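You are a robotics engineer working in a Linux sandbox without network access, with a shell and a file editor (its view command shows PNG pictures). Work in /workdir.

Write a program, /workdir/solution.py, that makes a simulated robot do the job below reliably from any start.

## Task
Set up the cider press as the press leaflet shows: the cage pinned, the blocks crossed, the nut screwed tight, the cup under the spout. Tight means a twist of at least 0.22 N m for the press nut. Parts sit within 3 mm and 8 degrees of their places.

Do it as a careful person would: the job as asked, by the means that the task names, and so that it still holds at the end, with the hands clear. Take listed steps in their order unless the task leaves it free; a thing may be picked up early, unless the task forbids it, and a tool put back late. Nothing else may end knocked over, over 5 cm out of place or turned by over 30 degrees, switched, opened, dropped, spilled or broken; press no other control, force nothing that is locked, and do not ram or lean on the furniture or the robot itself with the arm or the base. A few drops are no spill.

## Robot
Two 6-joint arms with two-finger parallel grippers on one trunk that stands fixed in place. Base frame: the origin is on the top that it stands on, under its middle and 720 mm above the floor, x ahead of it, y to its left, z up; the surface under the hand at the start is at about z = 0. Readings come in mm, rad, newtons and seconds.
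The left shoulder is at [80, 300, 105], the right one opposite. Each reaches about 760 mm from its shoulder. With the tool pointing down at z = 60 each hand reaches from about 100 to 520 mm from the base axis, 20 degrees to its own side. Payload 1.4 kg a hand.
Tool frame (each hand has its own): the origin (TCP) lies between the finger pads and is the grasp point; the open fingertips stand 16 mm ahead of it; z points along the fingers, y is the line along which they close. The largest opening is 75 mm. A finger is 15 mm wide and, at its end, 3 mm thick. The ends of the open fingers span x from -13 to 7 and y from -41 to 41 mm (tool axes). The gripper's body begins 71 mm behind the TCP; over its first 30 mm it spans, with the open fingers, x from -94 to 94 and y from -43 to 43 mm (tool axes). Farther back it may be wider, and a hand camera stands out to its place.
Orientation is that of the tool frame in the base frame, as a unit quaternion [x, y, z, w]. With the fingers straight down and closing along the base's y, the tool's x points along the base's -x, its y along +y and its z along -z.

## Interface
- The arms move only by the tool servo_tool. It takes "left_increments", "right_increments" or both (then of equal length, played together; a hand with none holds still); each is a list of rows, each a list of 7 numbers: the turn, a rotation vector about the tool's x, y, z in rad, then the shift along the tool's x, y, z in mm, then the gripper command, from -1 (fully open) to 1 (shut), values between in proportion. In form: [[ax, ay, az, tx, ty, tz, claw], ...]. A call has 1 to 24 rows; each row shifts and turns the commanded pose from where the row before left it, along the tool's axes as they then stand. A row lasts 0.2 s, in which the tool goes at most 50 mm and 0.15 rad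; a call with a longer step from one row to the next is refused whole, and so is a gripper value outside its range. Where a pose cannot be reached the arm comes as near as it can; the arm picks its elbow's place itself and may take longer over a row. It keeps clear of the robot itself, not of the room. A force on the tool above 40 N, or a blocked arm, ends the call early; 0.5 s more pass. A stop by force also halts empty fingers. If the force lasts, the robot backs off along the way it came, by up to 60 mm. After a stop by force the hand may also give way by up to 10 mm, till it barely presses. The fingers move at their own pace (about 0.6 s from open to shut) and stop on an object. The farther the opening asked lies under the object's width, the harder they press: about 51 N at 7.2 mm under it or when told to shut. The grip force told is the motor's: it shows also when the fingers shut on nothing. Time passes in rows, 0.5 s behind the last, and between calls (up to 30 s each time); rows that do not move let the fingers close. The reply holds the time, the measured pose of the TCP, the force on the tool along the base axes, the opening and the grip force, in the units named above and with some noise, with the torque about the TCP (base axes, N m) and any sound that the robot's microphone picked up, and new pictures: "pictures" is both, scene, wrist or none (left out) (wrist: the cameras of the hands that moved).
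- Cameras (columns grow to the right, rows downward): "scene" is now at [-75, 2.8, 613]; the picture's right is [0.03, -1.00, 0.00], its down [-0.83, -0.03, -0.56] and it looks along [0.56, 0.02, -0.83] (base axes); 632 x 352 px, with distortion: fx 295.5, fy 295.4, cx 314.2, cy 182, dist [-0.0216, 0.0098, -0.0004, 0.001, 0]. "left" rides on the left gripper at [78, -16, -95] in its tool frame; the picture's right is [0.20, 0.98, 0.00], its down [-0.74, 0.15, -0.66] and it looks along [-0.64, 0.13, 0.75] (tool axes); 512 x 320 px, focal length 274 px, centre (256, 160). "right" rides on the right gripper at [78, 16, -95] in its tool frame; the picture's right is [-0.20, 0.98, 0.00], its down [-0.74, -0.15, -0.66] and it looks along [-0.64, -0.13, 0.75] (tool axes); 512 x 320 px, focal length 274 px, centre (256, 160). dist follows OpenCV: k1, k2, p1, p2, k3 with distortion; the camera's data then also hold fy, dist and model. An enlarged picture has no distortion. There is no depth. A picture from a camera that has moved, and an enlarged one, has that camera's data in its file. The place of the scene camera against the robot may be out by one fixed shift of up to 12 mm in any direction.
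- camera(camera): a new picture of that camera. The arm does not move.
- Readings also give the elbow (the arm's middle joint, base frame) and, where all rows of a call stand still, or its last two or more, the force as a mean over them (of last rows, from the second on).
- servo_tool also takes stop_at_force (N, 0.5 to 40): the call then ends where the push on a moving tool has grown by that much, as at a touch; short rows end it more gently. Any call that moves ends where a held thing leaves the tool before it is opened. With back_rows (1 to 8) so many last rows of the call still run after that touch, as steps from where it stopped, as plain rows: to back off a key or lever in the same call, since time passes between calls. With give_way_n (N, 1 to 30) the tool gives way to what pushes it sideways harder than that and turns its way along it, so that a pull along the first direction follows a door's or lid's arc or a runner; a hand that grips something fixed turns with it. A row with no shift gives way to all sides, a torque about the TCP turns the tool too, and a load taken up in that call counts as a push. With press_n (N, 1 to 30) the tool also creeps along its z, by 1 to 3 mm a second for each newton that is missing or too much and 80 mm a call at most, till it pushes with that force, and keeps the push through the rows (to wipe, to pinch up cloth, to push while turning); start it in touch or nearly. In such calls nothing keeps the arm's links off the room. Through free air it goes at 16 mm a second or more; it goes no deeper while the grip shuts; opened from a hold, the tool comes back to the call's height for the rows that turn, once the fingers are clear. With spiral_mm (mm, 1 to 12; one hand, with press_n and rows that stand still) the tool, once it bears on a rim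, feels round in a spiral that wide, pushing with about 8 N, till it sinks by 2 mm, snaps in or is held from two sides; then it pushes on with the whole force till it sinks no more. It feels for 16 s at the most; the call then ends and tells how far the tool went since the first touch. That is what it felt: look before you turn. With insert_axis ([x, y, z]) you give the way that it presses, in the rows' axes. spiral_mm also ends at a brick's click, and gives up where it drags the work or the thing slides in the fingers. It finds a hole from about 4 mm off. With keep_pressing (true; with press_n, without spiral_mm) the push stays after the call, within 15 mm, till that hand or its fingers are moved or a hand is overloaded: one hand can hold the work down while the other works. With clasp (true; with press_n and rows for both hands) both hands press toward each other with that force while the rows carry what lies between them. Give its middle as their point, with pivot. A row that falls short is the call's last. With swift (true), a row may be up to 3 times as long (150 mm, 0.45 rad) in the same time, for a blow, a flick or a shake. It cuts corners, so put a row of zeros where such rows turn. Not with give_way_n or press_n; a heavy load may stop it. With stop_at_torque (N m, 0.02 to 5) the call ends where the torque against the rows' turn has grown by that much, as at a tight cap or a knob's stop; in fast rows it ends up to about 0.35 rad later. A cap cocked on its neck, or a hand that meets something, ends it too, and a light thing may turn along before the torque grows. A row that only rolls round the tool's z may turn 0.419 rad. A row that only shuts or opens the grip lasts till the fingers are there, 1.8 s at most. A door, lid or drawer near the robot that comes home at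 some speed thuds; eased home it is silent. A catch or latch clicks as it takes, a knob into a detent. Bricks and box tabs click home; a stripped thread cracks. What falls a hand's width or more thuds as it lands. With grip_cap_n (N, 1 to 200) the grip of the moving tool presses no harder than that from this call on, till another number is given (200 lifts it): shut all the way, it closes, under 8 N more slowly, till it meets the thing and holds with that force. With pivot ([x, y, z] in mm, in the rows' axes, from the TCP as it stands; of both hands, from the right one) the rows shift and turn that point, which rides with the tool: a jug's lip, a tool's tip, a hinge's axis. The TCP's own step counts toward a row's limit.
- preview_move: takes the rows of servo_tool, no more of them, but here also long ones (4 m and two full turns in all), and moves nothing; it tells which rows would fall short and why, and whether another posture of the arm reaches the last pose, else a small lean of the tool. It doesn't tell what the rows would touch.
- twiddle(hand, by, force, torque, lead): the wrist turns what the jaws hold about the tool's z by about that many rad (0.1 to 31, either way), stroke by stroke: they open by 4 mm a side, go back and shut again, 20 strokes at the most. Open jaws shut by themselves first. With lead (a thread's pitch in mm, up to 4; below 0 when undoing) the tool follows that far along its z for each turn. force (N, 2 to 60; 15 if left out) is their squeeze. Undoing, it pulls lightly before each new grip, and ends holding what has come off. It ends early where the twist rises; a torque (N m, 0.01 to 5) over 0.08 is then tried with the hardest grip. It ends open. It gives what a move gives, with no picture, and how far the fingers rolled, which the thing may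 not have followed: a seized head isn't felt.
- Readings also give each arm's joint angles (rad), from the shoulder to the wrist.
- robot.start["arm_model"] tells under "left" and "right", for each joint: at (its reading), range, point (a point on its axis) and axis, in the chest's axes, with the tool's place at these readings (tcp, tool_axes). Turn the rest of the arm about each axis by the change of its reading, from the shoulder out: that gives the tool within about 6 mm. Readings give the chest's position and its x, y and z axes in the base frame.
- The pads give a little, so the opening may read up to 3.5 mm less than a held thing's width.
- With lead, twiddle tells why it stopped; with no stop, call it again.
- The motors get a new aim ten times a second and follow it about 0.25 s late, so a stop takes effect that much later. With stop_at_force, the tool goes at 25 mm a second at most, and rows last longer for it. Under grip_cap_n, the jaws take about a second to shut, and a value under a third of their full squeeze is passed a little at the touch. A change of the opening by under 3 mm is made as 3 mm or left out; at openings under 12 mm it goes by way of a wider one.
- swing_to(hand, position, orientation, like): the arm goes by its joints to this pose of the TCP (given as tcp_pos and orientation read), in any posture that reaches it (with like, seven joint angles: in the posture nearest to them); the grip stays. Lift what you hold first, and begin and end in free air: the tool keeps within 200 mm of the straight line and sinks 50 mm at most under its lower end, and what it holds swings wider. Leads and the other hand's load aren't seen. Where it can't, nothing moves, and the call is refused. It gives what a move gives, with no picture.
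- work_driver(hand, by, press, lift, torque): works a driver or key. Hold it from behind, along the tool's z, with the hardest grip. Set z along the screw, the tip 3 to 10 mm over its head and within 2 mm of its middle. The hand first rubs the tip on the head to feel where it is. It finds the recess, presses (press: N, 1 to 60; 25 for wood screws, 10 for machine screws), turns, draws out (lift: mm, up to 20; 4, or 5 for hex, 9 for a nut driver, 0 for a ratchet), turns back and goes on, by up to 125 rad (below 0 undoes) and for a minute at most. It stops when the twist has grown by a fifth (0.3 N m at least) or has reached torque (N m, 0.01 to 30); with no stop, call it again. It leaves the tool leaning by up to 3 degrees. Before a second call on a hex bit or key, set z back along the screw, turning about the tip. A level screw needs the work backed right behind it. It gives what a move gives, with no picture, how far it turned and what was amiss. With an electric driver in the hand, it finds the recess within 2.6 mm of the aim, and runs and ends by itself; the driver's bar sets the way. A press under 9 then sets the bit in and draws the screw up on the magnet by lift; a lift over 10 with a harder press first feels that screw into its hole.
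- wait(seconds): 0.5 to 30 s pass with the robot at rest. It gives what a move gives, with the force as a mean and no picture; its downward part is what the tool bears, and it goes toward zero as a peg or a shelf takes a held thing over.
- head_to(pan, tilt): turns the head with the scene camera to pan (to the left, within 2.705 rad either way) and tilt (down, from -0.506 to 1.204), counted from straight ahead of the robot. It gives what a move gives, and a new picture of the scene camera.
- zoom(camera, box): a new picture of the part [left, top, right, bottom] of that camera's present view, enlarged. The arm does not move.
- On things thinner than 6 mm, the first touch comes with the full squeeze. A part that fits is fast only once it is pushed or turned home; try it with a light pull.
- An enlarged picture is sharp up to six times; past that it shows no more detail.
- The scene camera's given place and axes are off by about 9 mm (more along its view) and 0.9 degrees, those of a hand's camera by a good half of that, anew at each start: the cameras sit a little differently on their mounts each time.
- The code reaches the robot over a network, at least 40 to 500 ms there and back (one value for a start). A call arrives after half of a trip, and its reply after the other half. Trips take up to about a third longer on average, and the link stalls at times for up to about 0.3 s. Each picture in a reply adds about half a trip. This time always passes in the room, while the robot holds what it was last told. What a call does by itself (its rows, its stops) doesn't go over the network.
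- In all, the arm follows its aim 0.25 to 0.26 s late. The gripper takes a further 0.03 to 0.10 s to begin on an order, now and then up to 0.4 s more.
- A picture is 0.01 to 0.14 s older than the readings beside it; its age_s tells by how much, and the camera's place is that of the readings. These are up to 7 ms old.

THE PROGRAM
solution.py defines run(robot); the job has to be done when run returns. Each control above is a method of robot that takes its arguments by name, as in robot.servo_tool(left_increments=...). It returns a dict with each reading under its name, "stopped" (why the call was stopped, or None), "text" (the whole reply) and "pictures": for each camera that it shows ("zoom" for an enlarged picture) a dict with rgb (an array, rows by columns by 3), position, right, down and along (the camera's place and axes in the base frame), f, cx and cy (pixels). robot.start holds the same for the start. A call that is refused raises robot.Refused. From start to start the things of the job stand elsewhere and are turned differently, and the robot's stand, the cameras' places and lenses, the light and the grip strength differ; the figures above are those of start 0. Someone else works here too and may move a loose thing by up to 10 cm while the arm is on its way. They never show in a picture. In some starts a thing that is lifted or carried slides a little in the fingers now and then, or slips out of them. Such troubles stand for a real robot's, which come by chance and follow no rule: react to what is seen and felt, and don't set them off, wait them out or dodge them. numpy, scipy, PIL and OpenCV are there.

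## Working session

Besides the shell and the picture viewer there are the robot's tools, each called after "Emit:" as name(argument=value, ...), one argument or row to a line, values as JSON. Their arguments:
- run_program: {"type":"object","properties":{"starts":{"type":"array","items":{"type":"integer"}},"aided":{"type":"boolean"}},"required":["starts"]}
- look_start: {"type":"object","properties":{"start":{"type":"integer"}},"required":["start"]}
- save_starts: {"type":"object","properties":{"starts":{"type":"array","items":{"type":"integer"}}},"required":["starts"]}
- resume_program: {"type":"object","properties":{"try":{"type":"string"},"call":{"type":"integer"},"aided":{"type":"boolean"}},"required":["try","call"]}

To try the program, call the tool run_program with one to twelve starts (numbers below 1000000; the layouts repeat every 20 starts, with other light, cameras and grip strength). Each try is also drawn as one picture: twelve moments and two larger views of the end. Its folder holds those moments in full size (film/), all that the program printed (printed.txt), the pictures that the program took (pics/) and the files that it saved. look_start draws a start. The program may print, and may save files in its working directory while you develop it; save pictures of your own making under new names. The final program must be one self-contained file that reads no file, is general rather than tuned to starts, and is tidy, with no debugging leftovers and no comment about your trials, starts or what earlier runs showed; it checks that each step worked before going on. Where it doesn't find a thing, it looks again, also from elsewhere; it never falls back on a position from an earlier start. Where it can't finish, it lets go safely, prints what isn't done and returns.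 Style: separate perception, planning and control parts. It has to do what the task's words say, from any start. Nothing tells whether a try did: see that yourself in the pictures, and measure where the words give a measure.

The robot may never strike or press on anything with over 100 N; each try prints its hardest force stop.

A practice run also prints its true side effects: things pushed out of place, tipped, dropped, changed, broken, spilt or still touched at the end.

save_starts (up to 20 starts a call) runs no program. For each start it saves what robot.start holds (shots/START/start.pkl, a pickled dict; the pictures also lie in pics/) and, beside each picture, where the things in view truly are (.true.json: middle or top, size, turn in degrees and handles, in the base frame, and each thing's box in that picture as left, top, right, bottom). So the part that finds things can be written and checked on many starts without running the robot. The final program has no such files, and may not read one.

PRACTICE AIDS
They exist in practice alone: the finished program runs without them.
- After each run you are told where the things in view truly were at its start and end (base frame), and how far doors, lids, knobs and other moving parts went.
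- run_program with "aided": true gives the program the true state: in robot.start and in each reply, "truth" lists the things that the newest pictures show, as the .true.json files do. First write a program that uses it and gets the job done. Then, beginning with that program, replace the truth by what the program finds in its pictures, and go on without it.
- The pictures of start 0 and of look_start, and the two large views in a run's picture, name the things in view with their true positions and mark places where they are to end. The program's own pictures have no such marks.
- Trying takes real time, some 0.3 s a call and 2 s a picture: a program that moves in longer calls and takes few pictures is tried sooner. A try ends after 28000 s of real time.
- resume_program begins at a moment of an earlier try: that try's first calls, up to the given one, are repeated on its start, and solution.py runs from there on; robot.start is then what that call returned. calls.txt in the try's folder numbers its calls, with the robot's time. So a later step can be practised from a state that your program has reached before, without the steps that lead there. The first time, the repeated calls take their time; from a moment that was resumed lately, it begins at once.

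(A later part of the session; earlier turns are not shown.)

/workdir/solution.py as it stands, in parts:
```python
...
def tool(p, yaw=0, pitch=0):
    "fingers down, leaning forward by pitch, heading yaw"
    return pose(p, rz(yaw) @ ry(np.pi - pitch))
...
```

View /workdir/tmp/a.png

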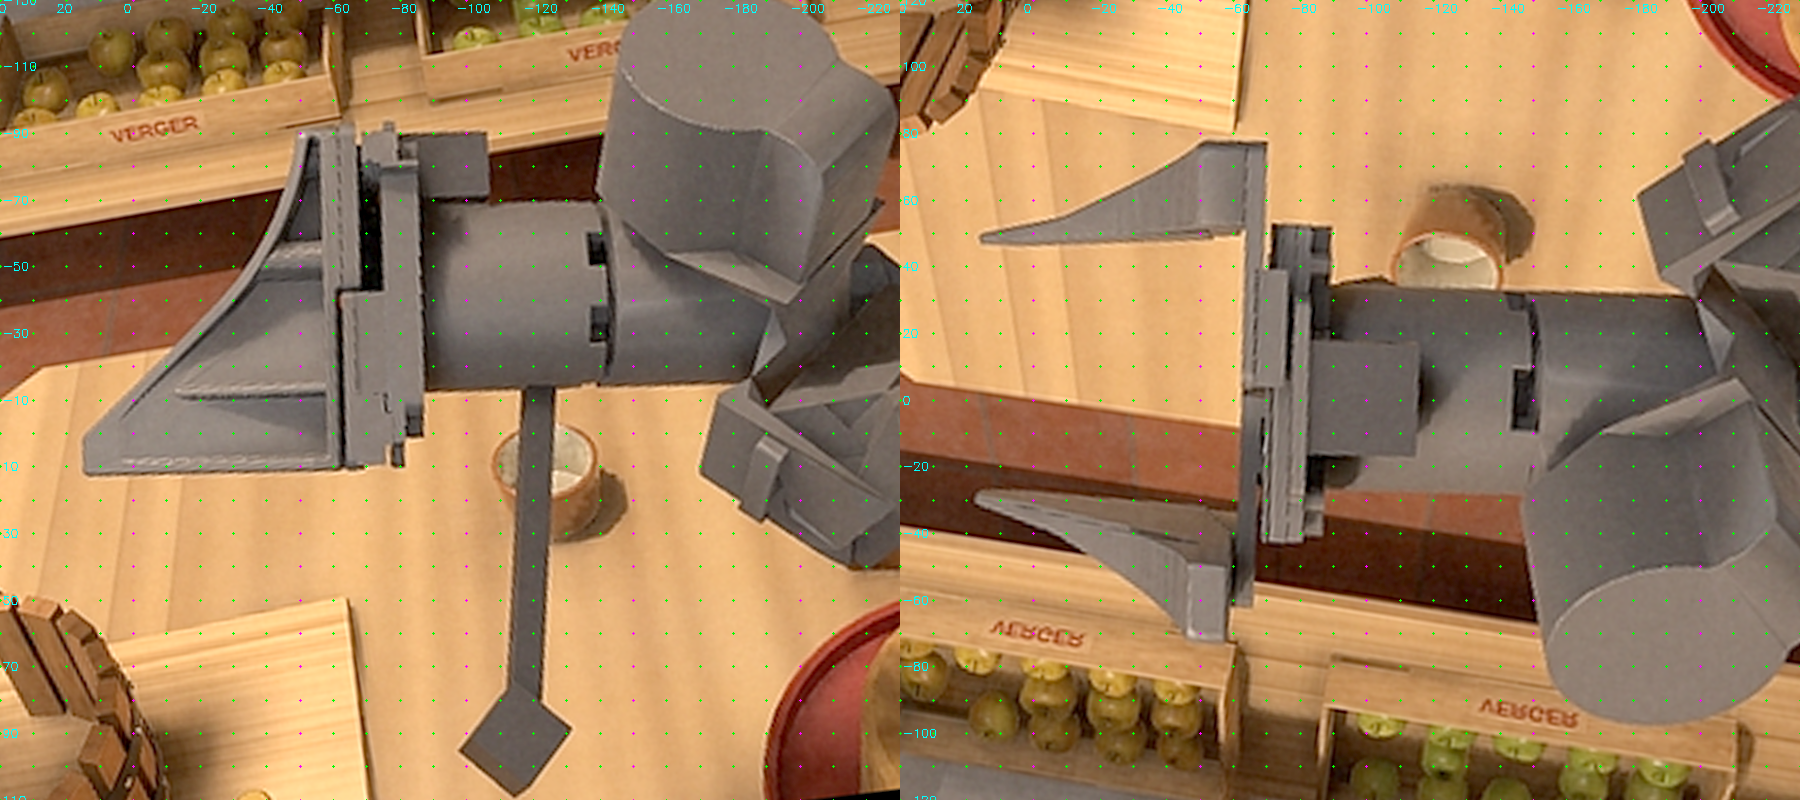

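View /workdir/tmp/b.png

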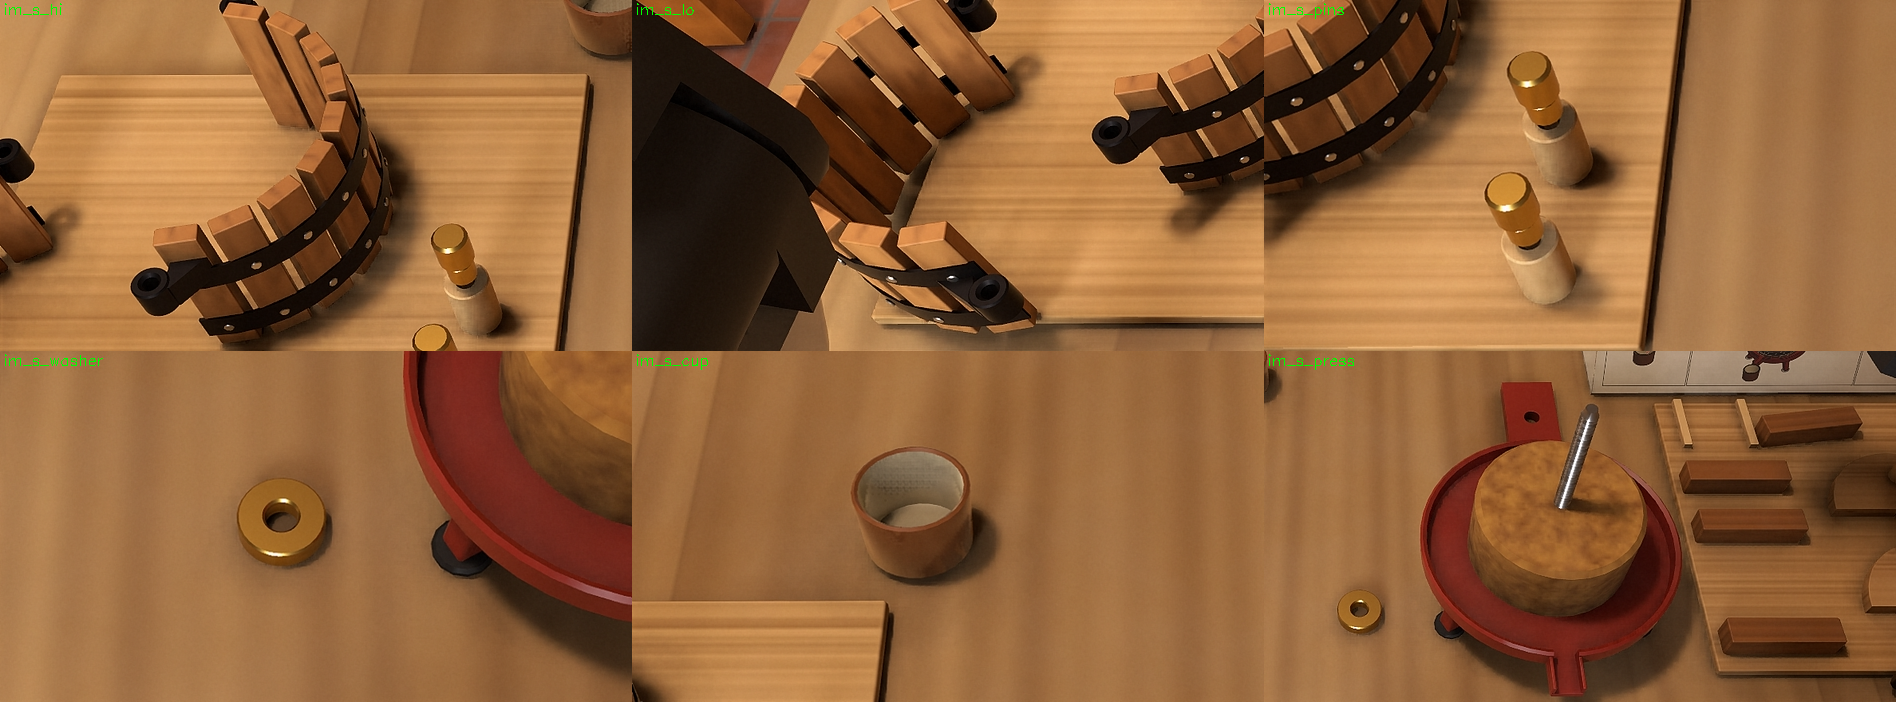

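View /workdir/tmp/c.png

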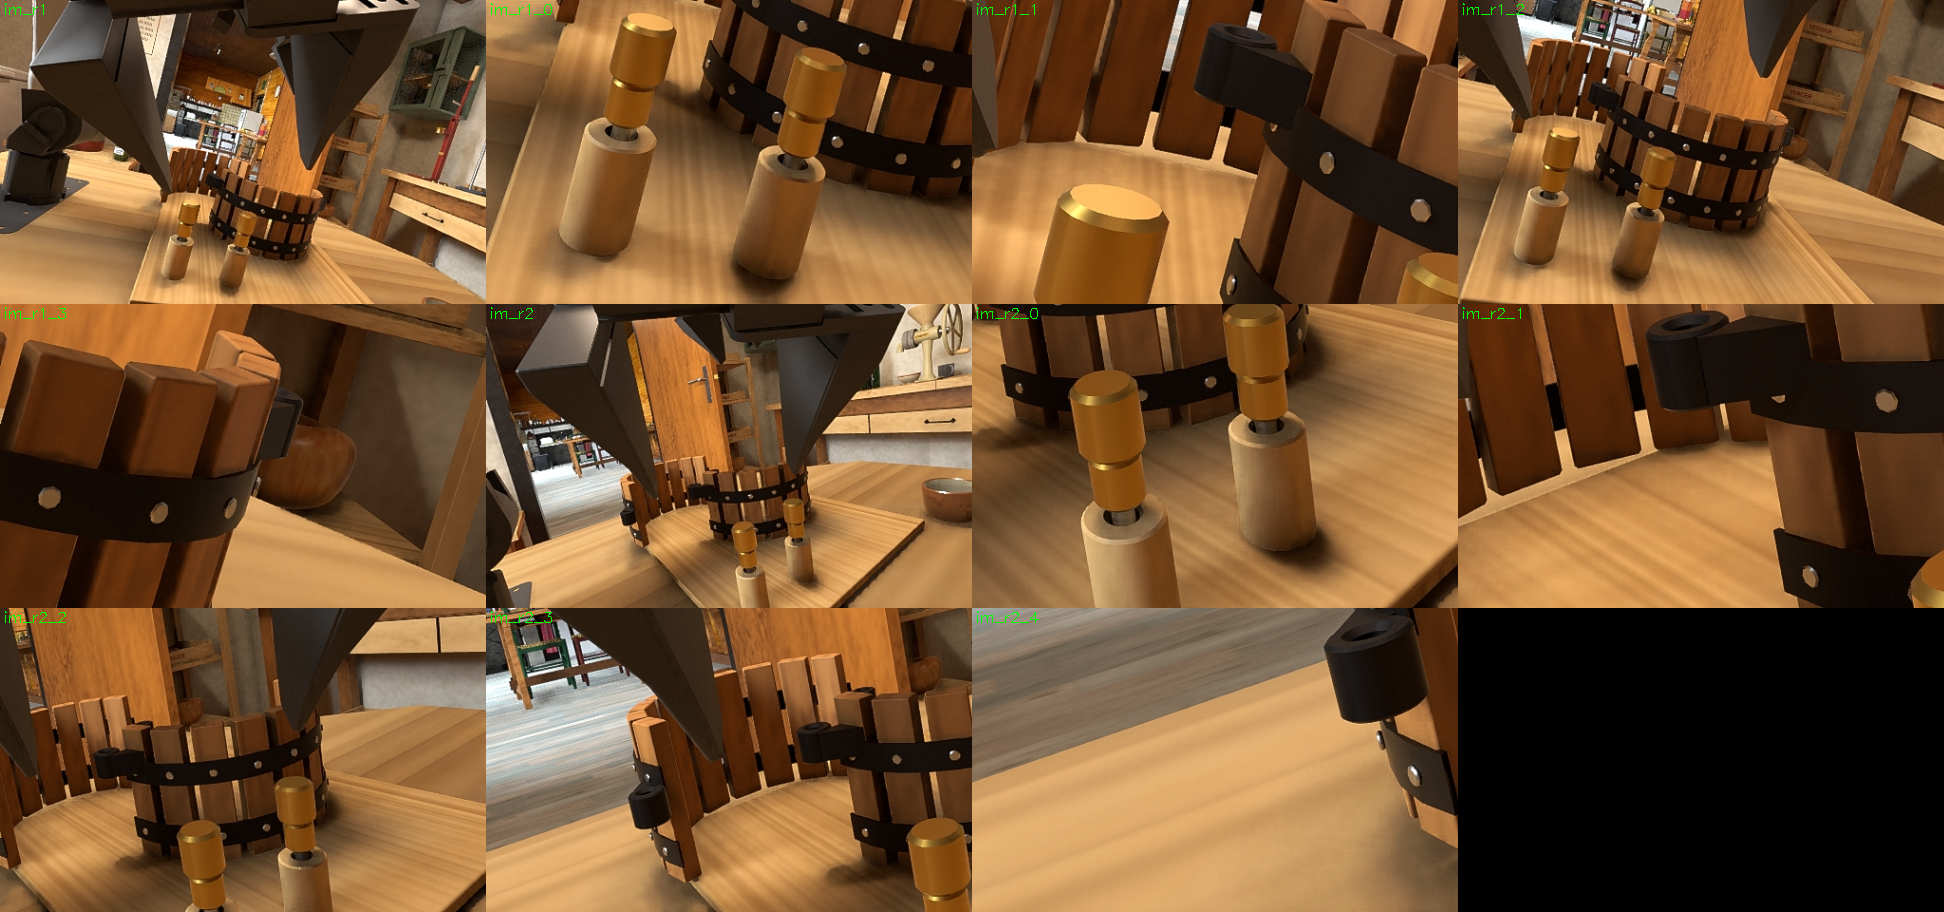

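```bash
cd /workdir; mkdir -p src
cat > src/a_geometry.py <<'EOF'
"""Sets up the cider press as its leaflet shows.

The file has these parts: geometry, shapes, perception, planning, control and the job itself.
Lengths are in mm and angles in rad. A pose is a 4 x 4 matrix; a twist is (shift, turn).
"""
import itertools
import math

import cv2
import numpy as np
from scipy.spatial import ConvexHull
from scipy.spatial.transform import Rotation

# ======================================================================================
# Geometry and arm kinematics
# ======================================================================================

SIDE = {"left": 1, "right": -1}
JOINT_LOW = np.array([-2.583, -1.535, 0.035, -1.535, 0.035, -2.059])
JOINT_HIGH = np.array([3.019, 2.059, 3.054, 1.535, 3.106, 2.059])
UPPER_ARM, FOREARM, FOREARM_BEND, WRIST = 264.0, 252.24, 0.2402, 74.0
TCP_FROM_WRIST = np.array([44.0, 0.0, 166.2])
UP = np.array([0.0, 0.0, 1.0])


def rot(vector):
    return cv2.Rodrigues(np.array(vector, float))[0]


def rotvec(R):
    return Rotation.from_matrix(R).as_rotvec()


def rx(a):
    c, s = math.cos(a), math.sin(a)
    return np.array([[1, 0, 0], [0, c, -s], [0, s, c]])


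def ry(a):
    c, s = math.cos(a), math.sin(a)
    return np.array([[c, 0, s], [0, 1, 0], [-s, 0, c]])


def rz(a):
    c, s = math.cos(a), math.sin(a)
    return np.array([[c, -s, 0], [s, c, 0], [0, 0, 1]])


def pose(p=(0, 0, 0), R=None):
    T = np.eye(4)
    T[:3, 3] = p
    if R is not None:
        T[:3, :3] = R
    return T


def inv(T):
    return pose(-T[:3, :3].T @ T[:3, 3], T[:3, :3].T)


def apply(T, points):
    return np.asarray(points, float) @ T[:3, :3].T + T[:3, 3]


def unit(v):
    v = np.asarray(v, float)
    return v / (np.linalg.norm(v, axis=-1, keepdims=True) + 1e-12)


def norm(v):
    return float(np.linalg.norm(v))


def skew(v):
    return np.array([[0, -v[2], v[1]], [v[2], 0, -v[0]], [-v[1], v[0], 0]])


def wrap(a):
    return (a + np.pi) % (2 * np.pi) - np.pi


def moved(T, twist):
    """The pose after a twist in its own axes."""
    return T @ pose(twist[:3], rot(twist[3:]))


def twist_between(A, B):
    D = inv(A) @ B
    return np.concatenate([D[:3, 3], rotvec(D[:3, :3])])


def shifted(T, shift):
    """The pose after a shift along the base axes."""
    return pose(T[:3, 3] + shift, T[:3, :3])


def adjoint(T):
    """Takes a twist in the axes of T to one about the origin of T's parent frame."""
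    A = np.zeros((6, 6))
    A[:3, :3] = A[3:, 3:] = T[:3, :3]
    A[:3, 3:] = skew(T[:3, 3]) @ T[:3, :3]
    return A


def heading(T):
    return math.atan2(T[1, 0], T[0, 0])


def tilt(T):
    return math.acos(np.clip(T[2, 2], -1, 1))


def tool_pose(p, yaw=0.0, lean=0.0):
    """Fingers down, leaning by `lean` toward the heading `yaw`; the camera is on the near side."""
    return pose(p, rz(yaw) @ ry(np.pi - lean))


def link_frames(hand, q):
    """The frames of the six joints and of the tool."""
    s = SIDE[hand]
    frames = [pose([60, 300 * s, 105], rz(-s * q[0]))]
    for p, R in (([20, 0, 0], ry(q[1])), ([0, 0, UPPER_ARM], ry(q[2])), ([-60, 0, 245], ry(q[3])),
                 ([0, 0, WRIST], rx(-s * (q[4] - np.pi / 2))), ([0, 0, 0], rz(-s * q[5])), (TCP_FROM_WRIST, None)):
        frames.append(frames[-1] @ pose(p, R))
    return frames


def joint_twists(hand, frames):
    """6 x 6: the twist about the base origin that each joint gives per rad."""
    s = SIDE[hand]
    axes = np.array([F[:3, k] * sign for F, k, sign in zip(frames, (2, 1, 1, 1, 0, 2), (-s, 1, 1, 1, -s, -s))])
    return np.vstack([np.cross([F[:3, 3] for F in frames[:6]], axes).T, axes.T])


def forward(hand, q):
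    return link_frames(hand, q)[-1]


def inverse(hand, T):
    """The joint angles (elbow up) for a tool pose, or None beyond the arm's length."""
    s = SIDE[hand]
    wrist = T[:3, 3] - T[:3, :3] @ TCP_FROM_WRIST - [60, 300 * s, 105]
    swing = math.atan2(wrist[1], wrist[0])
    R = rz(-swing) @ T[:3, :3]
    pitch = math.atan2(R[0, 2], R[2, 2])
    pitch += 2 * np.pi * (pitch < -1)
    out = math.hypot(wrist[0], wrist[1]) - 20 - WRIST * math.sin(pitch)
    high = wrist[2] - WRIST * math.cos(pitch)
    cosine = (out ** 2 + high ** 2 - UPPER_ARM ** 2 - FOREARM ** 2) / (2 * UPPER_ARM * FOREARM)
    if abs(cosine) > 1:
        return None
    bend = math.acos(cosine)
    shoulder = math.atan2(out, high) - math.atan2(FOREARM * math.sin(bend), UPPER_ARM + FOREARM * cosine)
    elbow = bend + FOREARM_BEND
    return np.array([-s * swing, shoulder, elbow, pitch - shoulder - elbow,
                     np.pi / 2 + s * math.asin(max(-1, min(1, R[1, 2]))), -s * math.atan2(R[1, 0], R[1, 1])])


def joint_room(q):
    """How far a posture is from the joints' ends and from the stretched arm."""
    if q is None:
        return -1.0
    return min((q - JOINT_LOW).min(), (JOINT_HIGH - q).min(), q[2] - FOREARM_BEND - 0.25)
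EOF
cat > src/b_shapes.py <<'EOF'


# ======================================================================================
# Shapes: the edges that a camera sees of a thing, and the convex solids that it fills
# ======================================================================================

PLAIN, DARK, RED = 0, 1, 2  # how a face differs from what lies behind its outline


class Shape:
    def __init__(self):
        self.rows, self.corners = [], []

    def edge(self, a, b, n1, n2, weight=1.0, look=PLAIN, smooth=False):
        """An edge between faces with these normals. A smooth one shows only as an outline."""
        self.rows.append([*a, *b, *unit(n1), *unit(n2), weight, look, smooth])

    def solid(self, corners):
        self.corners.append(np.array(corners, float))

    def prism(self, outline, z0, z1, at=np.eye(4), weights=(0.3, 1, 1), look=PLAIN, bevel=0.0, solid=True, skip=()):
        """An anticlockwise outline drawn up from z0 to z1; weights are for foot, upright and top edges."""
        P = np.array([[x, y, 0.0] for x, y in outline])
        sides = unit(np.cross(np.roll(P, -1, 0) - P, UP))

        def add(a, b, n1, n2, weight, smooth=False):
            inward = -bevel * (n1 + n2) * (not smooth)
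            if weight:
                self.edge(*apply(at, [a + inward, b + inward]), at[:3, :3] @ n1, at[:3, :3] @ n2, weight, look, smooth)

        for i in set(range(len(P))) - set(skip):
            a, b = P[i], P[(i + 1) % len(P)]
            add(a + z0 * UP, b + z0 * UP, sides[i], -UP, weights[0])
            add(a + z0 * UP, a + z1 * UP, sides[i - 1], sides[i], weights[1], sides[i - 1] @ sides[i] > 0.9)
            add(a + z1 * UP, b + z1 * UP, sides[i], UP, weights[2])
        if solid:
            self.solid(apply(at, np.vstack([P + z0 * UP, P + z1 * UP])))

    def box(self, x0, x1, y0, y1, z0, z1, **style):
        self.prism([(x0, y0), (x1, y0), (x1, y1), (x0, y1)], z0, z1, **style)

    def lathe(self, profile, at=(0, 0), look=PLAIN, arc=(0, 2 * np.pi), steps=32, outline=1.0, solid=True):
        """A turned body. The profile (radius, z, weight of that rim) runs out, up and in again."""
        P = np.array(profile, float)
        angles = np.linspace(*arc, steps + 1)
        along = np.diff(P[:, :2], axis=0)
        normals = unit(np.stack([along[:, 1], -along[:, 0]], 1))
        half = (angles[1] - angles[0]) / 2

        def turned(r, z, a):
            return np.array([r * math.cos(a), r * math.sin(a), z])

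        centre = np.array([*at, 0.0])
        for a, b in zip(angles, angles[1:]):
            for i, (r, z, weight) in enumerate(P):
                if 0 < i < len(P) - 1 and weight:
                    mean = r * (1 + half ** 2 / 3)
                    self.edge(centre + turned(mean, z, a), centre + turned(mean, z, b),
                              turned(*normals[i - 1], a + half), turned(*normals[i], a + half), weight, look)
                if i < len(P) - 1 and outline and normals[i, 0] > 0.6 and abs(along[i, 1]) > 3.5:
                    self.edge(centre + turned(r, z, a), centre + turned(*P[i + 1, :2], a),
                              turned(*normals[i], a - half), turned(*normals[i], a + half), outline, look, True)
        if solid:
            self.cylinder(P[:, 0].max(), P[:, 1].min(), P[:, 1].max(), at)

    def cylinder(self, r, z0, z1, at=(0, 0), r1=None):
        """A solid without edges."""
        sides = 20 if r > 40 else 12
        self.solid([[at[0] + radius * math.cos(a), at[1] + radius * math.sin(a), z]
                    for a in np.arange(sides) * 2 * np.pi / sides for radius, z in ((r, z0), (r1 or r, z1))])

    def finish(self):
        rows = np.array(self.rows, float).reshape(-1, 15)
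        self.a, self.b, self.n1, self.n2 = (rows[:, i:i + 3] for i in (0, 3, 6, 9))
        self.weight, self.look, self.smooth = rows[:, 12], rows[:, 13].astype(int), rows[:, 14] > 0
        planes = [np.unique(ConvexHull(c).equations.round(4), axis=0) for c in self.corners]
        self.planes = np.array([np.vstack([p, np.tile(p[:1], (24, 1))])[:24] for p in planes])
        self.centres = np.array([(c.min(0) + c.max(0)) / 2 for c in self.corners])
        self.radii = np.array([np.linalg.norm(c - m, axis=1).max() for c, m in zip(self.corners, self.centres)])
        every = np.vstack(self.corners)
        self.hull = every[ConvexHull(every).vertices]
        self.centre = (every.min(0) + every.max(0)) / 2
        self.radius = np.linalg.norm(every - self.centre, axis=1).max()
        return self
EOF
cat > src/c_vision.py <<'EOF'


# ======================================================================================
# Perception: edges of shapes in pictures
# ======================================================================================

class Picture:
    """A picture without distortion, as smoothed channels of brightness, redness and yellowness."""

    def __init__(self, data, camera):
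        self.camera, self.rgb = camera, np.asarray(data["rgb"])
        self.f, self.middle = float(data["f"]), np.array([data["cx"], data["cy"]], float) - 0.5
        self.height, self.width = self.rgb.shape[:2]
        u, _, v = np.linalg.svd(np.array([data["right"], data["down"], data["along"]], float).T)
        self.told = pose(data["position"], u @ v)
        logs = np.log(cv2.GaussianBlur(self.rgb.astype(np.float32), (0, 0), 0.7) + 25)
        self.channels = cv2.transform(logs, np.array([[0.35, 0.45, 0.2], [1.5, -1.5, 0], [0, 1, -1]], np.float32))

    def project(self, eye, points):
        local = (np.asarray(points, float) - eye[:3, 3]) @ eye[:3, :3]
        depth = np.maximum(local[..., 2], 1.0)
        return local[..., :2] / depth[..., None] * self.f + self.middle, depth

    def rays(self, eye, pixels):
        flat = (np.asarray(pixels, float) - self.middle) / self.f
        return np.concatenate([flat, np.ones(flat.shape[:-1] + (1,))], -1) @ eye[:3, :3].T

    def holds(self, pixels, border=2):
        return ((pixels > border) & (pixels < [self.width - 1 - border, self.height - 1 - border])).all(-1)

    def steps_across(self, pixels, normals, looks, reach):
        """Edge strength (0 to 1) at each whole pixel of offset along the normals, and the exact offsets."""
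        across = np.arange(-reach - 3, reach + 4)
        tangents = normals[:, ::-1] * [1, -1]
        strip = 0
        for side in (-1.5, 0, 1.5):
            at = (pixels + side * tangents)[:, None] + across[None, :, None] * normals[:, None]
            strip = strip + cv2.remap(self.channels, at.astype(np.float32), None, cv2.INTER_LINEAR,
                                      borderMode=cv2.BORDER_REPLICATE) / 3
        step = strip[:, 2:] - strip[:, :-2]
        size = np.sqrt((step ** 2).sum(-1))
        wrong = ((looks == DARK)[:, None] & (step[..., 0] < 0)) | ((looks == RED)[:, None] & (step[..., 1] > 0))
        size = np.where(wrong, 0.2 * size, size)
        before, here, after = size[:, 1:-3], size[:, 2:-2], size[:, 3:-1]
        sharp = np.maximum(here - 0.25 * (size[:, :-4] + size[:, 4:]), 0) ** 2
        strength = np.where((here >= before) & (here > after), sharp / (sharp + 0.045 ** 2), 0) * (0.75 + 0.25 * here / (here + 0.3))
        return strength, across[3:-3] + 0.5 * (before - after) / np.minimum(before - 2 * here + after, -1e-6).clip(max=-1e-6)


def hidden(points, eye_at, shape, T, margin):
    """Which points a shape at pose T hides from the eye; its solids are grown by the margin."""
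    back = inv(T)
    origin, ends = apply(back, eye_at), apply(back, points)
    rays = ends - origin
    share = np.clip((rays @ (shape.centres - origin).T) / (rays ** 2).sum(1)[:, None], 0, 1)
    miss = ((origin + share[..., None] * rays[:, None] - shape.centres) ** 2).sum(-1)
    ray, solid = np.nonzero(miss < (shape.radii + max(margin, 0)) ** 2)
    result = np.zeros(len(points), bool)
    if len(ray):
        height = (shape.planes[..., :3] @ origin + shape.planes[..., 3] - margin)[solid]
        rate = np.einsum("ifk,ik->if", shape.planes[solid, :, :3], rays[ray])
        cut = -height / np.where(abs(rate) < 1e-9, 1e-9, rate)
        enter = np.where(rate < 0, cut, 0).max(1)
        leave = np.where(rate >= 0, cut, 1).min(1)
        result[ray[np.maximum(enter, 0) < np.minimum(leave, 1)]] = True
    return result


class Samples:
    """Points along the edges of a shape that a picture should show."""

    def __init__(self, shape, T, picture, eye, blockers=(), most=260):
        eye_local = apply(inv(T), eye[:3, 3])
        toward = unit(eye_local - (shape.a + shape.b) / 2)
        facing1, facing2 = (toward * shape.n1).sum(1), (toward * shape.n2).sum(1)
        outline = (facing1 > 0) != (facing2 > 0)
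        shown = np.nonzero(outline | (~shape.smooth & (np.minimum(facing1, facing2) > 0.08)))[0]
        (a, depth_a), (b, depth_b) = (picture.project(eye, apply(T, p[shown])) for p in (shape.a, shape.b))
        ahead = np.minimum(depth_a, depth_b) > 15
        outside = ((np.maximum(a, b) < 0) | (np.minimum(a, b) > [picture.width, picture.height])).any(1)
        lengths = np.linalg.norm(b - a, axis=1) * (ahead & ~outside)
        ends = np.cumsum(lengths)
        total = ends[-1] if len(ends) else 0.0
        self.spacing = max(3.0, total / (1.6 * most))
        marks = np.arange(self.spacing / 2, total, self.spacing)
        k = np.searchsorted(ends, marks)
        share = 1 - (ends[k] - marks) / np.maximum(lengths[k], 1e-9)
        index = shown[k]
        local = shape.a[index] + share[:, None] * (shape.b - shape.a)[index]
        points = apply(T, local)
        pixels, depth = picture.project(eye, points)
        outward = (shape.n1 + shape.n2)[index]
        keep = picture.holds(pixels)
        self.expected = keep.sum()
        for other, where, margin in [(shape, T, -0.6), *blockers]:
            if keep.any():
                keep[keep] = ~hidden(points[keep], eye[:3, 3], other, where, margin)
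        normals = unit((b - a)[k][:, ::-1] * [1, -1])
        beyond = picture.project(eye, apply(T, local + 0.2 * outward))[0] - pixels
        normals *= np.where((beyond * normals).sum(1) < 0, -1, 1)[:, None]
        self.index, self.share, self.local, self.points = index[keep], share[keep], local[keep], points[keep]
        self.pixels, self.depth, self.normals = pixels[keep], depth[keep], normals[keep]
        self.look = np.where(outline[self.index], shape.look[self.index], PLAIN)
        self.weight = shape.weight[self.index] * np.where(outline[self.index], 1, 0.6)
        self.scale = picture.f / self.depth
        flat = (self.pixels - picture.middle) / picture.f
        pull = np.column_stack([self.normals, -(self.normals * flat).sum(1)]) * self.scale[:, None] @ eye[:3, :3].T
        self.jacobian = np.hstack([pull, np.cross(self.points, pull)])

    def __len__(self):
        return len(self.index)
EOF
cat > dev/common.py <<'EOF'
import sys, pickle, time, json, glob, os
_src = os.path.join(os.path.dirname(os.path.abspath(__file__)), '..', 'src')
def load_src(upto='z', g=None):
    for f in sorted(glob.glob(_src + '/*.py')):
        if os.path.basename(f)[0] <= upto: exec(compile(open(f).read(), f, 'exec'), g)
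def tour(run):
    import cv2
    log = pickle.load(open(f'/workdir/runs/{run}/log.pkl', 'rb')); out = {}; last = None; prev = None
    for e in log:
        if 'right_tcp_pos' in e and 'left_tcp_pos' in e: prev = last; last = e
        if 'pic' in e:
            d = dict(e['pic']); d['rgb'] = cv2.imread(f"/workdir/runs/{run}/im_{e['name']}.png")[:, :, ::-1].copy()
            d['cam'] = e['cam']; d['r'] = last; d['prev'] = prev; out[e['name']] = d
    return out
EOF
cat > dev/dims.py <<'EOF'
import sys; sys.path.insert(0,'/workdir/dev')
from common import *
load_src('c', globals())
np.set_printoptions(precision=2, suppress=True, linewidth=170)
def overlay(pic, eye, things, sc=2, gain=True):
    im = cv2.resize(pic.rgb[:, :, ::-1], None, fx=sc, fy=sc, interpolation=cv2.INTER_CUBIC)
    if gain: im = np.clip((im/255.)**0.75*270,0,255).astype('u1')
    for sh, T in things:
        s = Samples(sh, T, pic, eye, [(o, W, -0.3) for o, W in things if o is not sh or W is not T], most=900)
        for p in s.pixels: cv2.circle(im, tuple(np.round((p + 0.5) * sc * 4 - 2).astype(int)), 4, (0, 255, 0), -1, cv2.LINE_AA, 2)
    return im
def bundle(build, dims, free, pics, eyes, bodies, eye_sig, body_sig, reaches, dim_sig=3.0, extra=lambda name: [], verbose=True):
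    """pics: list of (Picture, eyekey, [bodykeys]); eyes: dict key->pose; bodies: key->[shapekey, pose]"""
    ek, bk = list(eyes), list(bodies); n = len(free) + 6 * (len(ek) + len(bk))
    e0 = {k: v.copy() for k, v in eyes.items()}; b0 = {k: v[1].copy() for k, v in bodies.items()}; d0 = dict(dims)
    sig = np.concatenate([[dim_sig] * len(free)] + [eye_sig(k) for k in ek] + [body_sig(k) for k in bk])
    for reach in reaches:
        shapes = build(dims); alts = [build({**dims, f: dims[f] + 0.05}) for f in free]
        H = np.diag(1 / sig ** 2); x0 = np.concatenate([[dims[f] - d0[f] for f in free]] + [twist_between(e0[k], eyes[k]) for k in ek] + [twist_between(b0[k], bodies[k][1]) for k in bk])
        blocks = []
        for pic, e, bs in pics:
            for b in bs:
                sk, T = bodies[b]; sh = shapes[sk]
                s = Samples(sh, T, pic, eyes[e], [(shapes[bodies[o][0]], bodies[o][1], -0.3) for o in bs if o != b] + extra(e), most=500)
                if len(s) < 5: continue
                J = np.zeros((len(s), n))
                for i, alt in enumerate(alts):
                    a = alt[sk]; dl = a.a[s.index] + s.share[:, None] * (a.b - a.a)[s.index] - s.local
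                    J[:, i] = (s.jacobian[:, :3] * (dl @ T[:3, :3].T)).sum(1) / 0.05
                i = len(free) + 6 * ek.index(e); J[:, i:i + 6] = -s.jacobian @ adjoint(eyes[e])
                i = len(free) + 6 * (len(ek) + bk.index(b)); J[:, i:i + 6] = s.jacobian @ adjoint(T)
                R = int(max(3, min(60, reach * np.median(s.scale))))
                st, off = pic.steps_across(s.pixels, s.normals, s.look, R)
                blocks.append((J, st, np.clip(off, -R - 1, R + 1), s, R))
        dx = np.zeros(n)
        for it in range(6):
            A = H.copy(); g = -H @ x0; good = []
            for J, st, off, s, R in blocks:
                sg = max(0.8, R / 2.5 * 0.75 ** it); d = J @ dx
                w = st ** 2 * np.exp(-0.5 * ((off - d[:, None]) / sg) ** 2); k = w.argmax(1); r = np.arange(len(k))
                ww = w[r, k] * s.weight / (0.5 ** 2 + (0.15 * s.scale) ** 2) * 0.2
                A += (J.T * ww) @ J; g += (J.T * ww) @ off[r, k]; good.append(np.mean((abs(off[r, k] - d) < 1.2) & (st[r, k] > 0.3)))
            dx = np.linalg.solve(A, g)
        for i, f in enumerate(free): dims[f] += dx[i]
        for i, k in enumerate(ek): eyes[k] = moved(eyes[k], dx[len(free) + 6 * i:][:6])
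        for i, k in enumerate(bk): bodies[k][1] = moved(bodies[k][1], dx[len(free) + 6 * (len(ek) + i):][:6])
    sd = np.sqrt(np.diag(np.linalg.inv(A)))
    if verbose: print('good', np.array(good)); print({f: '%.2f~%.2f' % (dims[f], sd[i]) for i, f in enumerate(free)})
    return np.mean(good)
def grid(ims, cols):
    H = max(i.shape[0] for i in ims); W = max(i.shape[1] for i in ims)
    ims = [cv2.copyMakeBorder(i, 0, H - i.shape[0], 0, W - i.shape[1], 0) for i in ims]
    while len(ims) % cols: ims.append(np.zeros_like(ims[0]))
    return np.vstack([np.hstack(ims[i:i + cols]) for i in range(0, len(ims), cols)])
def press(d):
    s = Shape(); g = 0.125
    s.lathe([(0, d['zb'], 0), (d['rb'], d['zb'], 0.6), (d['ro'], d['zr'], 1), (d['ri'], d['zr'], 0.6), (d['rf'], d['zf'], 0.3), (0, d['zf'], 0)], look=RED, arc=(-np.pi + g, np.pi - g), steps=48, solid=False)
    s.cylinder(d['rb'] - 1, d['zb'], d['zf'])
    for a in np.arange(12) * np.pi / 6 + np.pi / 12:
        s.solid([[r * math.cos(a + b), r * math.sin(a + b), z] for b in (-0.14, 0.26) for r in (97.5, 101) for z in (d['zf'], d['zr'])]) if 0 else None
    s.lathe([(0, d['zf'], 0), (d['rp0'], d['zf'], 0), (d['rp0'], d['zf'] + 0.01, 0), (d['rp'], d['zc'], 1), (d['rc'], d['zp'], 0.6), (0, d['zp'], 0)], steps=48, solid=False)
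    s.cylinder(d['rp'], d['zf'], d['zc']); s.cylinder(d['rp'], d['zc'], d['zp'], r1=d['rc'])
    s.lathe([(0, d['zp'], 0), (d['rs'], d['zp'], 0), (d['rs'], d['zs'], 0), (d['rt'], d['zt'], 1), (0, d['zt'], 0)], steps=24)
    for sg in (1, -1):
        y0, y1 = sorted((sg * d['yi'], sg * d['yo']))
        s.box(-d['xs'], -101, y0, y1, d['zsb'], d['zst'], look=RED, weights=(1, 1, 1), skip=(1,))
    s.box(-d['xs'], -101, -d['yi'], d['yi'], d['zsb'], d['zf'], look=RED, weights=(1, 0, 1), skip=(0, 1, 2))
    return s.finish()
EOF
cat > tmp/t.py <<'EOF'
import sys; sys.path.insert(0,'dev')
from dims import *
d=dict(zb=42,rb=99,ro=101,zr=60,ri=97,rf=96,zf=48,rp0=62,rp=62,zc=102,rc=58,zp=106,rs=6,zs=204,rt=4,zt=209,yi=9,yo=12,xs=125,zsb=44,zst=56)
a=tour('005_start16'); b=tour('006_start3'); c=tour('006_start5')
sh=press(d)
ims=[]
for p,y in ((a['s_press'],-105),(b['s_press'],-155),(a['pb'],-105),(a['pa'],-105),(c['t00'],-155),(c['t05'],-155)):
    P=Picture(p,''); ims.append(overlay(P,P.told,[(sh,pose([280,y,0]))],1))
cv2.imwrite('tmp/a.png',grid(ims,3))
EOF
python3 tmp/t.py
```

```text
(no output)
```

View /workdir/tmp/a.png

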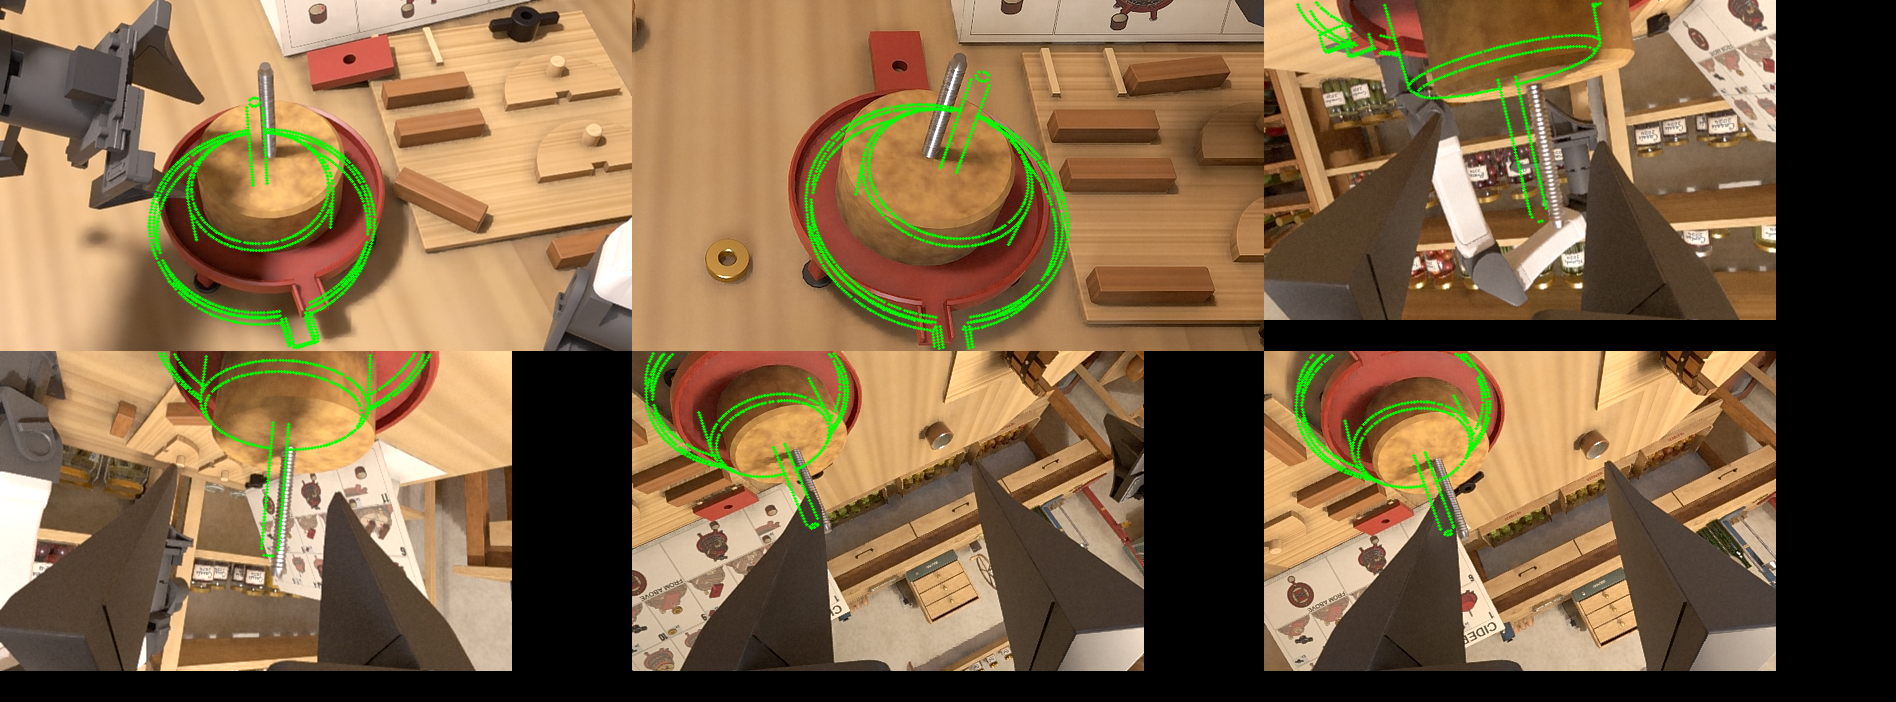

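```bash
cd /workdir; cat >> src/c_vision.py <<'EOF'


def edge_maps(channels, spread, floor=0.05):
    """Eight maps, one for each direction of the edge normal, of how near such an edge lies."""
    gx, gy = (cv2.Sobel(channels, cv2.CV_32F, *d, scale=0.25) for d in ((1, 0), (0, 1)))
    xx, yy, xy = (gx * gx).sum(-1), (gy * gy).sum(-1), (gx * gy).sum(-1)
    size, angle = np.sqrt(xx + yy), 0.5 * np.arctan2(2 * xy, xx - yy)
    sharp = np.maximum(size - cv2.GaussianBlur(size, (0, 0), 2.5), 0) ** 2
    strength = sharp / (sharp + (floor / 2) ** 2)
    sector = np.round(angle * 16 / np.pi).astype(np.int8) % 16
    kernel = cv2.getStructuringElement(cv2.MORPH_ELLIPSE, (2 * spread + 1,) * 2)
    maps = []
    for k in range(8):
        share = np.roll(np.array([1, 0.9, 0.35] + [0] * 11 + [0.35, 0.9], np.float32), 2 * k)
        near = cv2.GaussianBlur(cv2.dilate(strength * share[sector], kernel), (0, 0), 0.7 * spread)
        maps.append(near - 0.5 * cv2.blur(near, (10 * spread + 1,) * 2))
    return maps


def sectors(normals):
    return np.round(np.arctan2(normals[:, 1], normals[:, 0]) * 8 / np.pi).astype(int) % 8


def peaks(score, count, apart):
    """The best few maxima of a map as (value, column, row)."""
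    score, found = score.copy(), []
    for _ in range(count):
        _, value, _, (x, y) = cv2.minMaxLoc(score)
        found.append((value, x, y))
        cv2.circle(score, (x, y), apart, -9.0, -1)
    return found


def likely_shifts(picture, samples, shift_cov, slack):
    """Shifts in the picture that lay the samples on edges; `slack` is the misfit left after shifting."""
    shrink = float(np.clip(slack / 1.5, 1, 4))
    reach = int(min(3.2 * math.sqrt(np.linalg.eigvalsh(shift_cov)[1]), 260) / shrink) + 2
    spots = samples.pixels / shrink
    corner = np.floor(spots.min(0)) - reach
    size = (np.ceil(spots.max(0)) - corner).astype(int) + reach + 2
    source = picture.channels if shrink < 1.3 else cv2.GaussianBlur(picture.channels, (0, 0), 0.4 * shrink)
    patch = cv2.warpAffine(source, np.array([[shrink, 0, corner[0] * shrink], [0, shrink, corner[1] * shrink]]),
                           tuple(size), flags=cv2.WARP_INVERSE_MAP | cv2.INTER_LINEAR, borderMode=cv2.BORDER_REPLICATE)
    maps, span = edge_maps(patch, 1 if slack < 1.5 else 2), 2 * reach + 1
    score = np.zeros((span, span), np.float32)
    for (x, y), k, weight in zip(np.round(spots - corner).astype(int) - reach, sectors(samples.normals), samples.weight):
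        score += weight * maps[k][y:y + span, x:x + span]
    shifts = np.stack(np.meshgrid(*[np.arange(-reach, reach + 1) * shrink] * 2), -1)
    far = ((shifts @ np.linalg.inv(shift_cov)) * shifts).sum(-1)
    best = peaks((score / samples.weight.sum() - 0.004 * far).astype(np.float32), 3, 4)
    return [shifts[y, x] for value, x, y in best if value >= best[0][0] - 0.08]


class Fit:
    """Where a picture shows a shape. Twists are the shape's, against the eye, in the shape's own axes."""

    SCATTER = np.vstack([np.zeros(6), np.random.default_rng(0).normal(size=(39, 6))])

    def __init__(self, shape, T, picture, eye, cov, blockers=()):
        self.shape, self.prior, self.picture, self.eye, self.blockers = shape, T, picture, eye, blockers
        self.cov, self.stiffness = cov, np.linalg.inv(cov + 1e-10 * np.eye(6))
        self.pose, self.twist, self.match, self.seen, self.score = T, np.zeros(6), 0.0, 0.0, -1.0
        samples = Samples(shape, T, picture, eye, blockers)
        if len(samples) < 10:
            return
        tries = [self.refine(start, spread, 40) for start, spread in self.starts(samples)]
        tries = [t for t in tries if t]
        result = max(tries, key=lambda t: t["score"]) if tries else None
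        for reach in (5, 3):
            result = result and self.refine(result["twist"], result["cov"] * 30, 8 if reach > 3 else 1, reach)
        if result:
            self.__dict__.update(result)

    def starts(self, samples):
        J = samples.jacobian @ adjoint(self.prior)
        if np.sqrt(((J @ self.cov) * J).sum(1)).mean() < 3.5:
            return [(np.zeros(6), self.cov)]
        middle, step = samples.local.mean(0), np.diag([0.1] * 3 + [0.001] * 3)
        here = self.picture.project(self.eye, apply(self.prior, middle))[0]
        A = np.array([(self.picture.project(self.eye, apply(moved(self.prior, d), middle))[0] - here) / d.sum()
                      for d in step]).T
        shift_cov = A @ self.cov @ A.T + 4 * np.eye(2)
        gain = self.cov @ A.T @ np.linalg.inv(shift_cov)
        left = self.cov - gain @ A @ self.cov
        slack = math.sqrt(max(((J @ left) * J).sum(1).mean() - 3.5, 0.5))
        return [(gain @ shift, left) for shift in likely_shifts(self.picture, samples, shift_cov, slack)]

    def refine(self, start, spread, count, reach=None):
        """Draws `count` scattered guesses onto the nearest edges and keeps the best."""
        T = moved(self.prior, start)
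        samples = Samples(self.shape, T, self.picture, self.eye, self.blockers)
        if len(samples) < 10:
            return None
        J = samples.jacobian @ adjoint(T)
        values, vectors = np.linalg.eigh(spread)
        guesses = self.SCATTER[:count] @ (vectors * np.sqrt(values.clip(0))).T
        sigma = np.sqrt(((J @ spread) * J).sum(1).mean())
        reach = reach or int(np.clip(3 * sigma + 2, 4, 36))
        strength, offset = self.picture.steps_across(samples.pixels, samples.normals, samples.look, reach)
        order = np.argsort(-strength, axis=1)[:, :2 + reach // 5]
        strength, offset = (np.take_along_axis(v, order, 1).astype(np.float32) for v in (strength, offset))
        noise = np.hypot(0.45, 0.22 * samples.scale)
        trust = samples.weight * np.minimum(samples.spacing / samples.scale / 6, 1) / noise ** 2
        outer = (J[:, :, None] * J[:, None]).reshape(-1, 36)
        for widening in np.geomspace(max(reach / 6, 0.8), 0.3, 7 if count > 1 else 4):
            width = np.hypot(widening, 1.5 * noise).astype(np.float32)
            miss = (offset - (guesses @ J.T).astype(np.float32)[..., None]) / width[:, None]
            pull = strength ** 2 * np.exp(-0.5 * miss ** 2)
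            total = pull.sum(-1)
            weight = trust * total / (total + 0.3)
            information = (weight @ outer).reshape(-1, 6, 6)
            drive = (weight * (pull * offset).sum(-1) / (total + 1e-9)) @ J
            guesses = np.linalg.solve(information + self.stiffness, (drive - self.stiffness @ start)[..., None])[..., 0]
        miss = (offset - (guesses @ J.T)[..., None]) / (2 * noise[:, None])
        hit = (strength * np.exp(-0.5 * miss ** 2)).max(-1)
        match = hit @ samples.weight / samples.weight.sum()
        far = (((start + guesses) @ self.stiffness) * (start + guesses)).sum(1)
        score = match - 0.003 * far
        k = score.argmax()
        found = moved(T, guesses[k])
        return {"pose": found, "twist": twist_between(self.prior, found), "match": match[k], "score": score[k],
                "far": far[k], "information": information[k], "drive": drive[k] + information[k] @ start,
                "cov": np.linalg.inv(information[k] + self.stiffness), "samples": samples, "hit": hit[k],
                "seen": len(samples) / max(samples.expected, 1)}
EOF
cat >> dev/dims.py <<'EOF'
CAM = {h: pose([78, -16 * s, -95], np.array([[0.2019 * s, 0.9794, 0], [-0.7389, 0.1525 * s, -0.6565], [-0.6429, 0.1327 * s, 0.7544]]).T) for h, s in SIDE.items()}
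def finger_solid(sg):
    s = Shape()
    s.solid([[x, sg * y, z] for x, z, ys in ((7.5, 16, (0, 3)), (-4, 16, (0, 3)), (7.5, -10, (0, 7)), (-30, -10, (0, 7))) for y in ys])
    s.solid([[x, sg * y, z] for x, z, ys in ((7.5, -10, (0, 7)), (-30, -10, (0, 7)), (7.5, -48, (2, 31)), (-70, -46, (2, 31)), (7.5, -70, (2, 31)), (-70, -70, (2, 31))) for y in ys])
    s.solid([[x, sg * y, z] for x in (-93, -60) for y in (0, 31) for z in (-46, -70)])
    return s.finish()
FING = {sg: finger_solid(sg) for sg in (1, -1)}
def own_fingers(eye, hand, gap, margin=6):
    T = eye @ inv(CAM[hand])
    return [(FING[sg], T @ pose([0, sg * gap / 2, 0]), margin) for sg in (1, -1)]
def eye_cov(T, eye, mm, rad):
    A = adjoint(inv(T) @ eye); return A @ np.diag([mm ** 2] * 3 + [rad ** 2] * 3) @ A.T
def align(sh, T, P, eye, mm, rad, blk=()):
    f = Fit(sh, T, P, eye, eye_cov(T, eye, mm, rad), blk)
    return T @ inv(f.pose) @ eye, f
EOF
cat > tmp/t.py <<'EOF'
import sys; sys.path.insert(0,'dev')
from dims import *
d=dict(zb=42,rb=99,ro=101,zr=60,ri=97,rf=96,zf=48,rp0=62,rp=62,zc=102,rc=58,zp=106,rs=6,zs=204,rt=4,zt=209,yi=9,yo=12,xs=125,zsb=44,zst=56)
a=tour('005_start16'); b=tour('006_start3'); c=tour('006_start5')
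sh=press(d)
L=[('a',a['s_press'],-105),('b',b['s_press'],-155),('c',c['s_press'],-155),('pb',a['pb'],-105),('pa',a['pa'],-105)]+[(n,c[n],-155) for n in c if n[0]=='t']
pics=[];eyes={};bodies={y:['press',pose([280,y,0])] for y in (-105,-155)}; cam={}
t=time.time()
for n,p,y in L:
    P=Picture(p,p['cam']); cam[n]=p['cam']
    e,f=align(sh,bodies[y][1],P,P.told,*((12,0.02) if p['cam']=='scene' else (10,0.05)),blk=own_fingers(P.told,p['cam'],75) if p['cam']!='scene' else ())
    eyes[n]=e; pics.append((P,n,[y])); print('%.2f'%f.match,end=' ')
print(time.time()-t)
for n,e in (('s_press2','a'),('s_press3','a'),('pa_1','pa'),('pb_1','pb'),('pb_2','pb'),('pa_2','pa')): pics.append((Picture(a[n],''),e,[-105]))
free=[k for k in d if k not in ('ro','zt','xs')]
bundle(lambda d:{'press':press(d)},d,free,pics,eyes,bodies,lambda k:[10]*3+[0.05]*3,lambda k:[1e-3]*6,[5,4,3,2,2,1.5],extra=lambda e: own_fingers(eyes[e],cam[e],75) if cam[e]!='scene' else [])
sh=press(d); pickle.dump((d,eyes),open('tmp/press.pkl','wb'))
cv2.imwrite('tmp/a.png',grid([overlay(P,eyes[e],[(sh,bodies[b[0]][1])],1) for P,e,b in pics[:6]+pics[-6:]],3))
EOF
python3 tmp/t.py
```

```text
0.56 0.57 0.60 0.59 0.52 0.59 0.59 0.59 0.61 0.56 0.59 0.60 0.63 0.59 0.59 0.60 0.57 0.58 0.59 0.58 0.60 0.59 0.56 0.61 0.60 0.60 0.61 0.59 0.55 0.59 0.61 0.58 0.61 0.55 0.59 1.6544499397277832
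good [0.87 0.84 0.88 0.87 0.89 0.9  0.92 0.89 0.9  0.9  0.86 0.89 0.9  0.93 0.91 0.89 0.89 0.91 0.91 0.85 0.91 0.92 0.86 0.9  0.94 0.88 0.92 0.9  0.87 0.91 0.91 0.86 0.9
 0.87 0.9  0.86 0.87 0.9  0.82 0.62 0.92]
{'zb': '44.79~0.32', 'rb': '99.92~0.10', 'zr': '60.45~0.21', 'ri': '95.89~0.04', 'rf': '95.21~0.07', 'zf': '49.64~0.24', 'rp0': '63.23~0.06', 'rp': '63.15~0.03', 'zc': '103.92~0.20', 'rc': '59.06~0.06', 'zp': '108.03~0.20', 'rs': '5.40~0.03', 'zs': '203.72~1.07', 'rt': '3.82~0.18', 'yi': '9.14~0.08', 'yo': '11.98~0.06', 'zsb': '44.91~0.26', 'zst': '58.16~0.23'}
```

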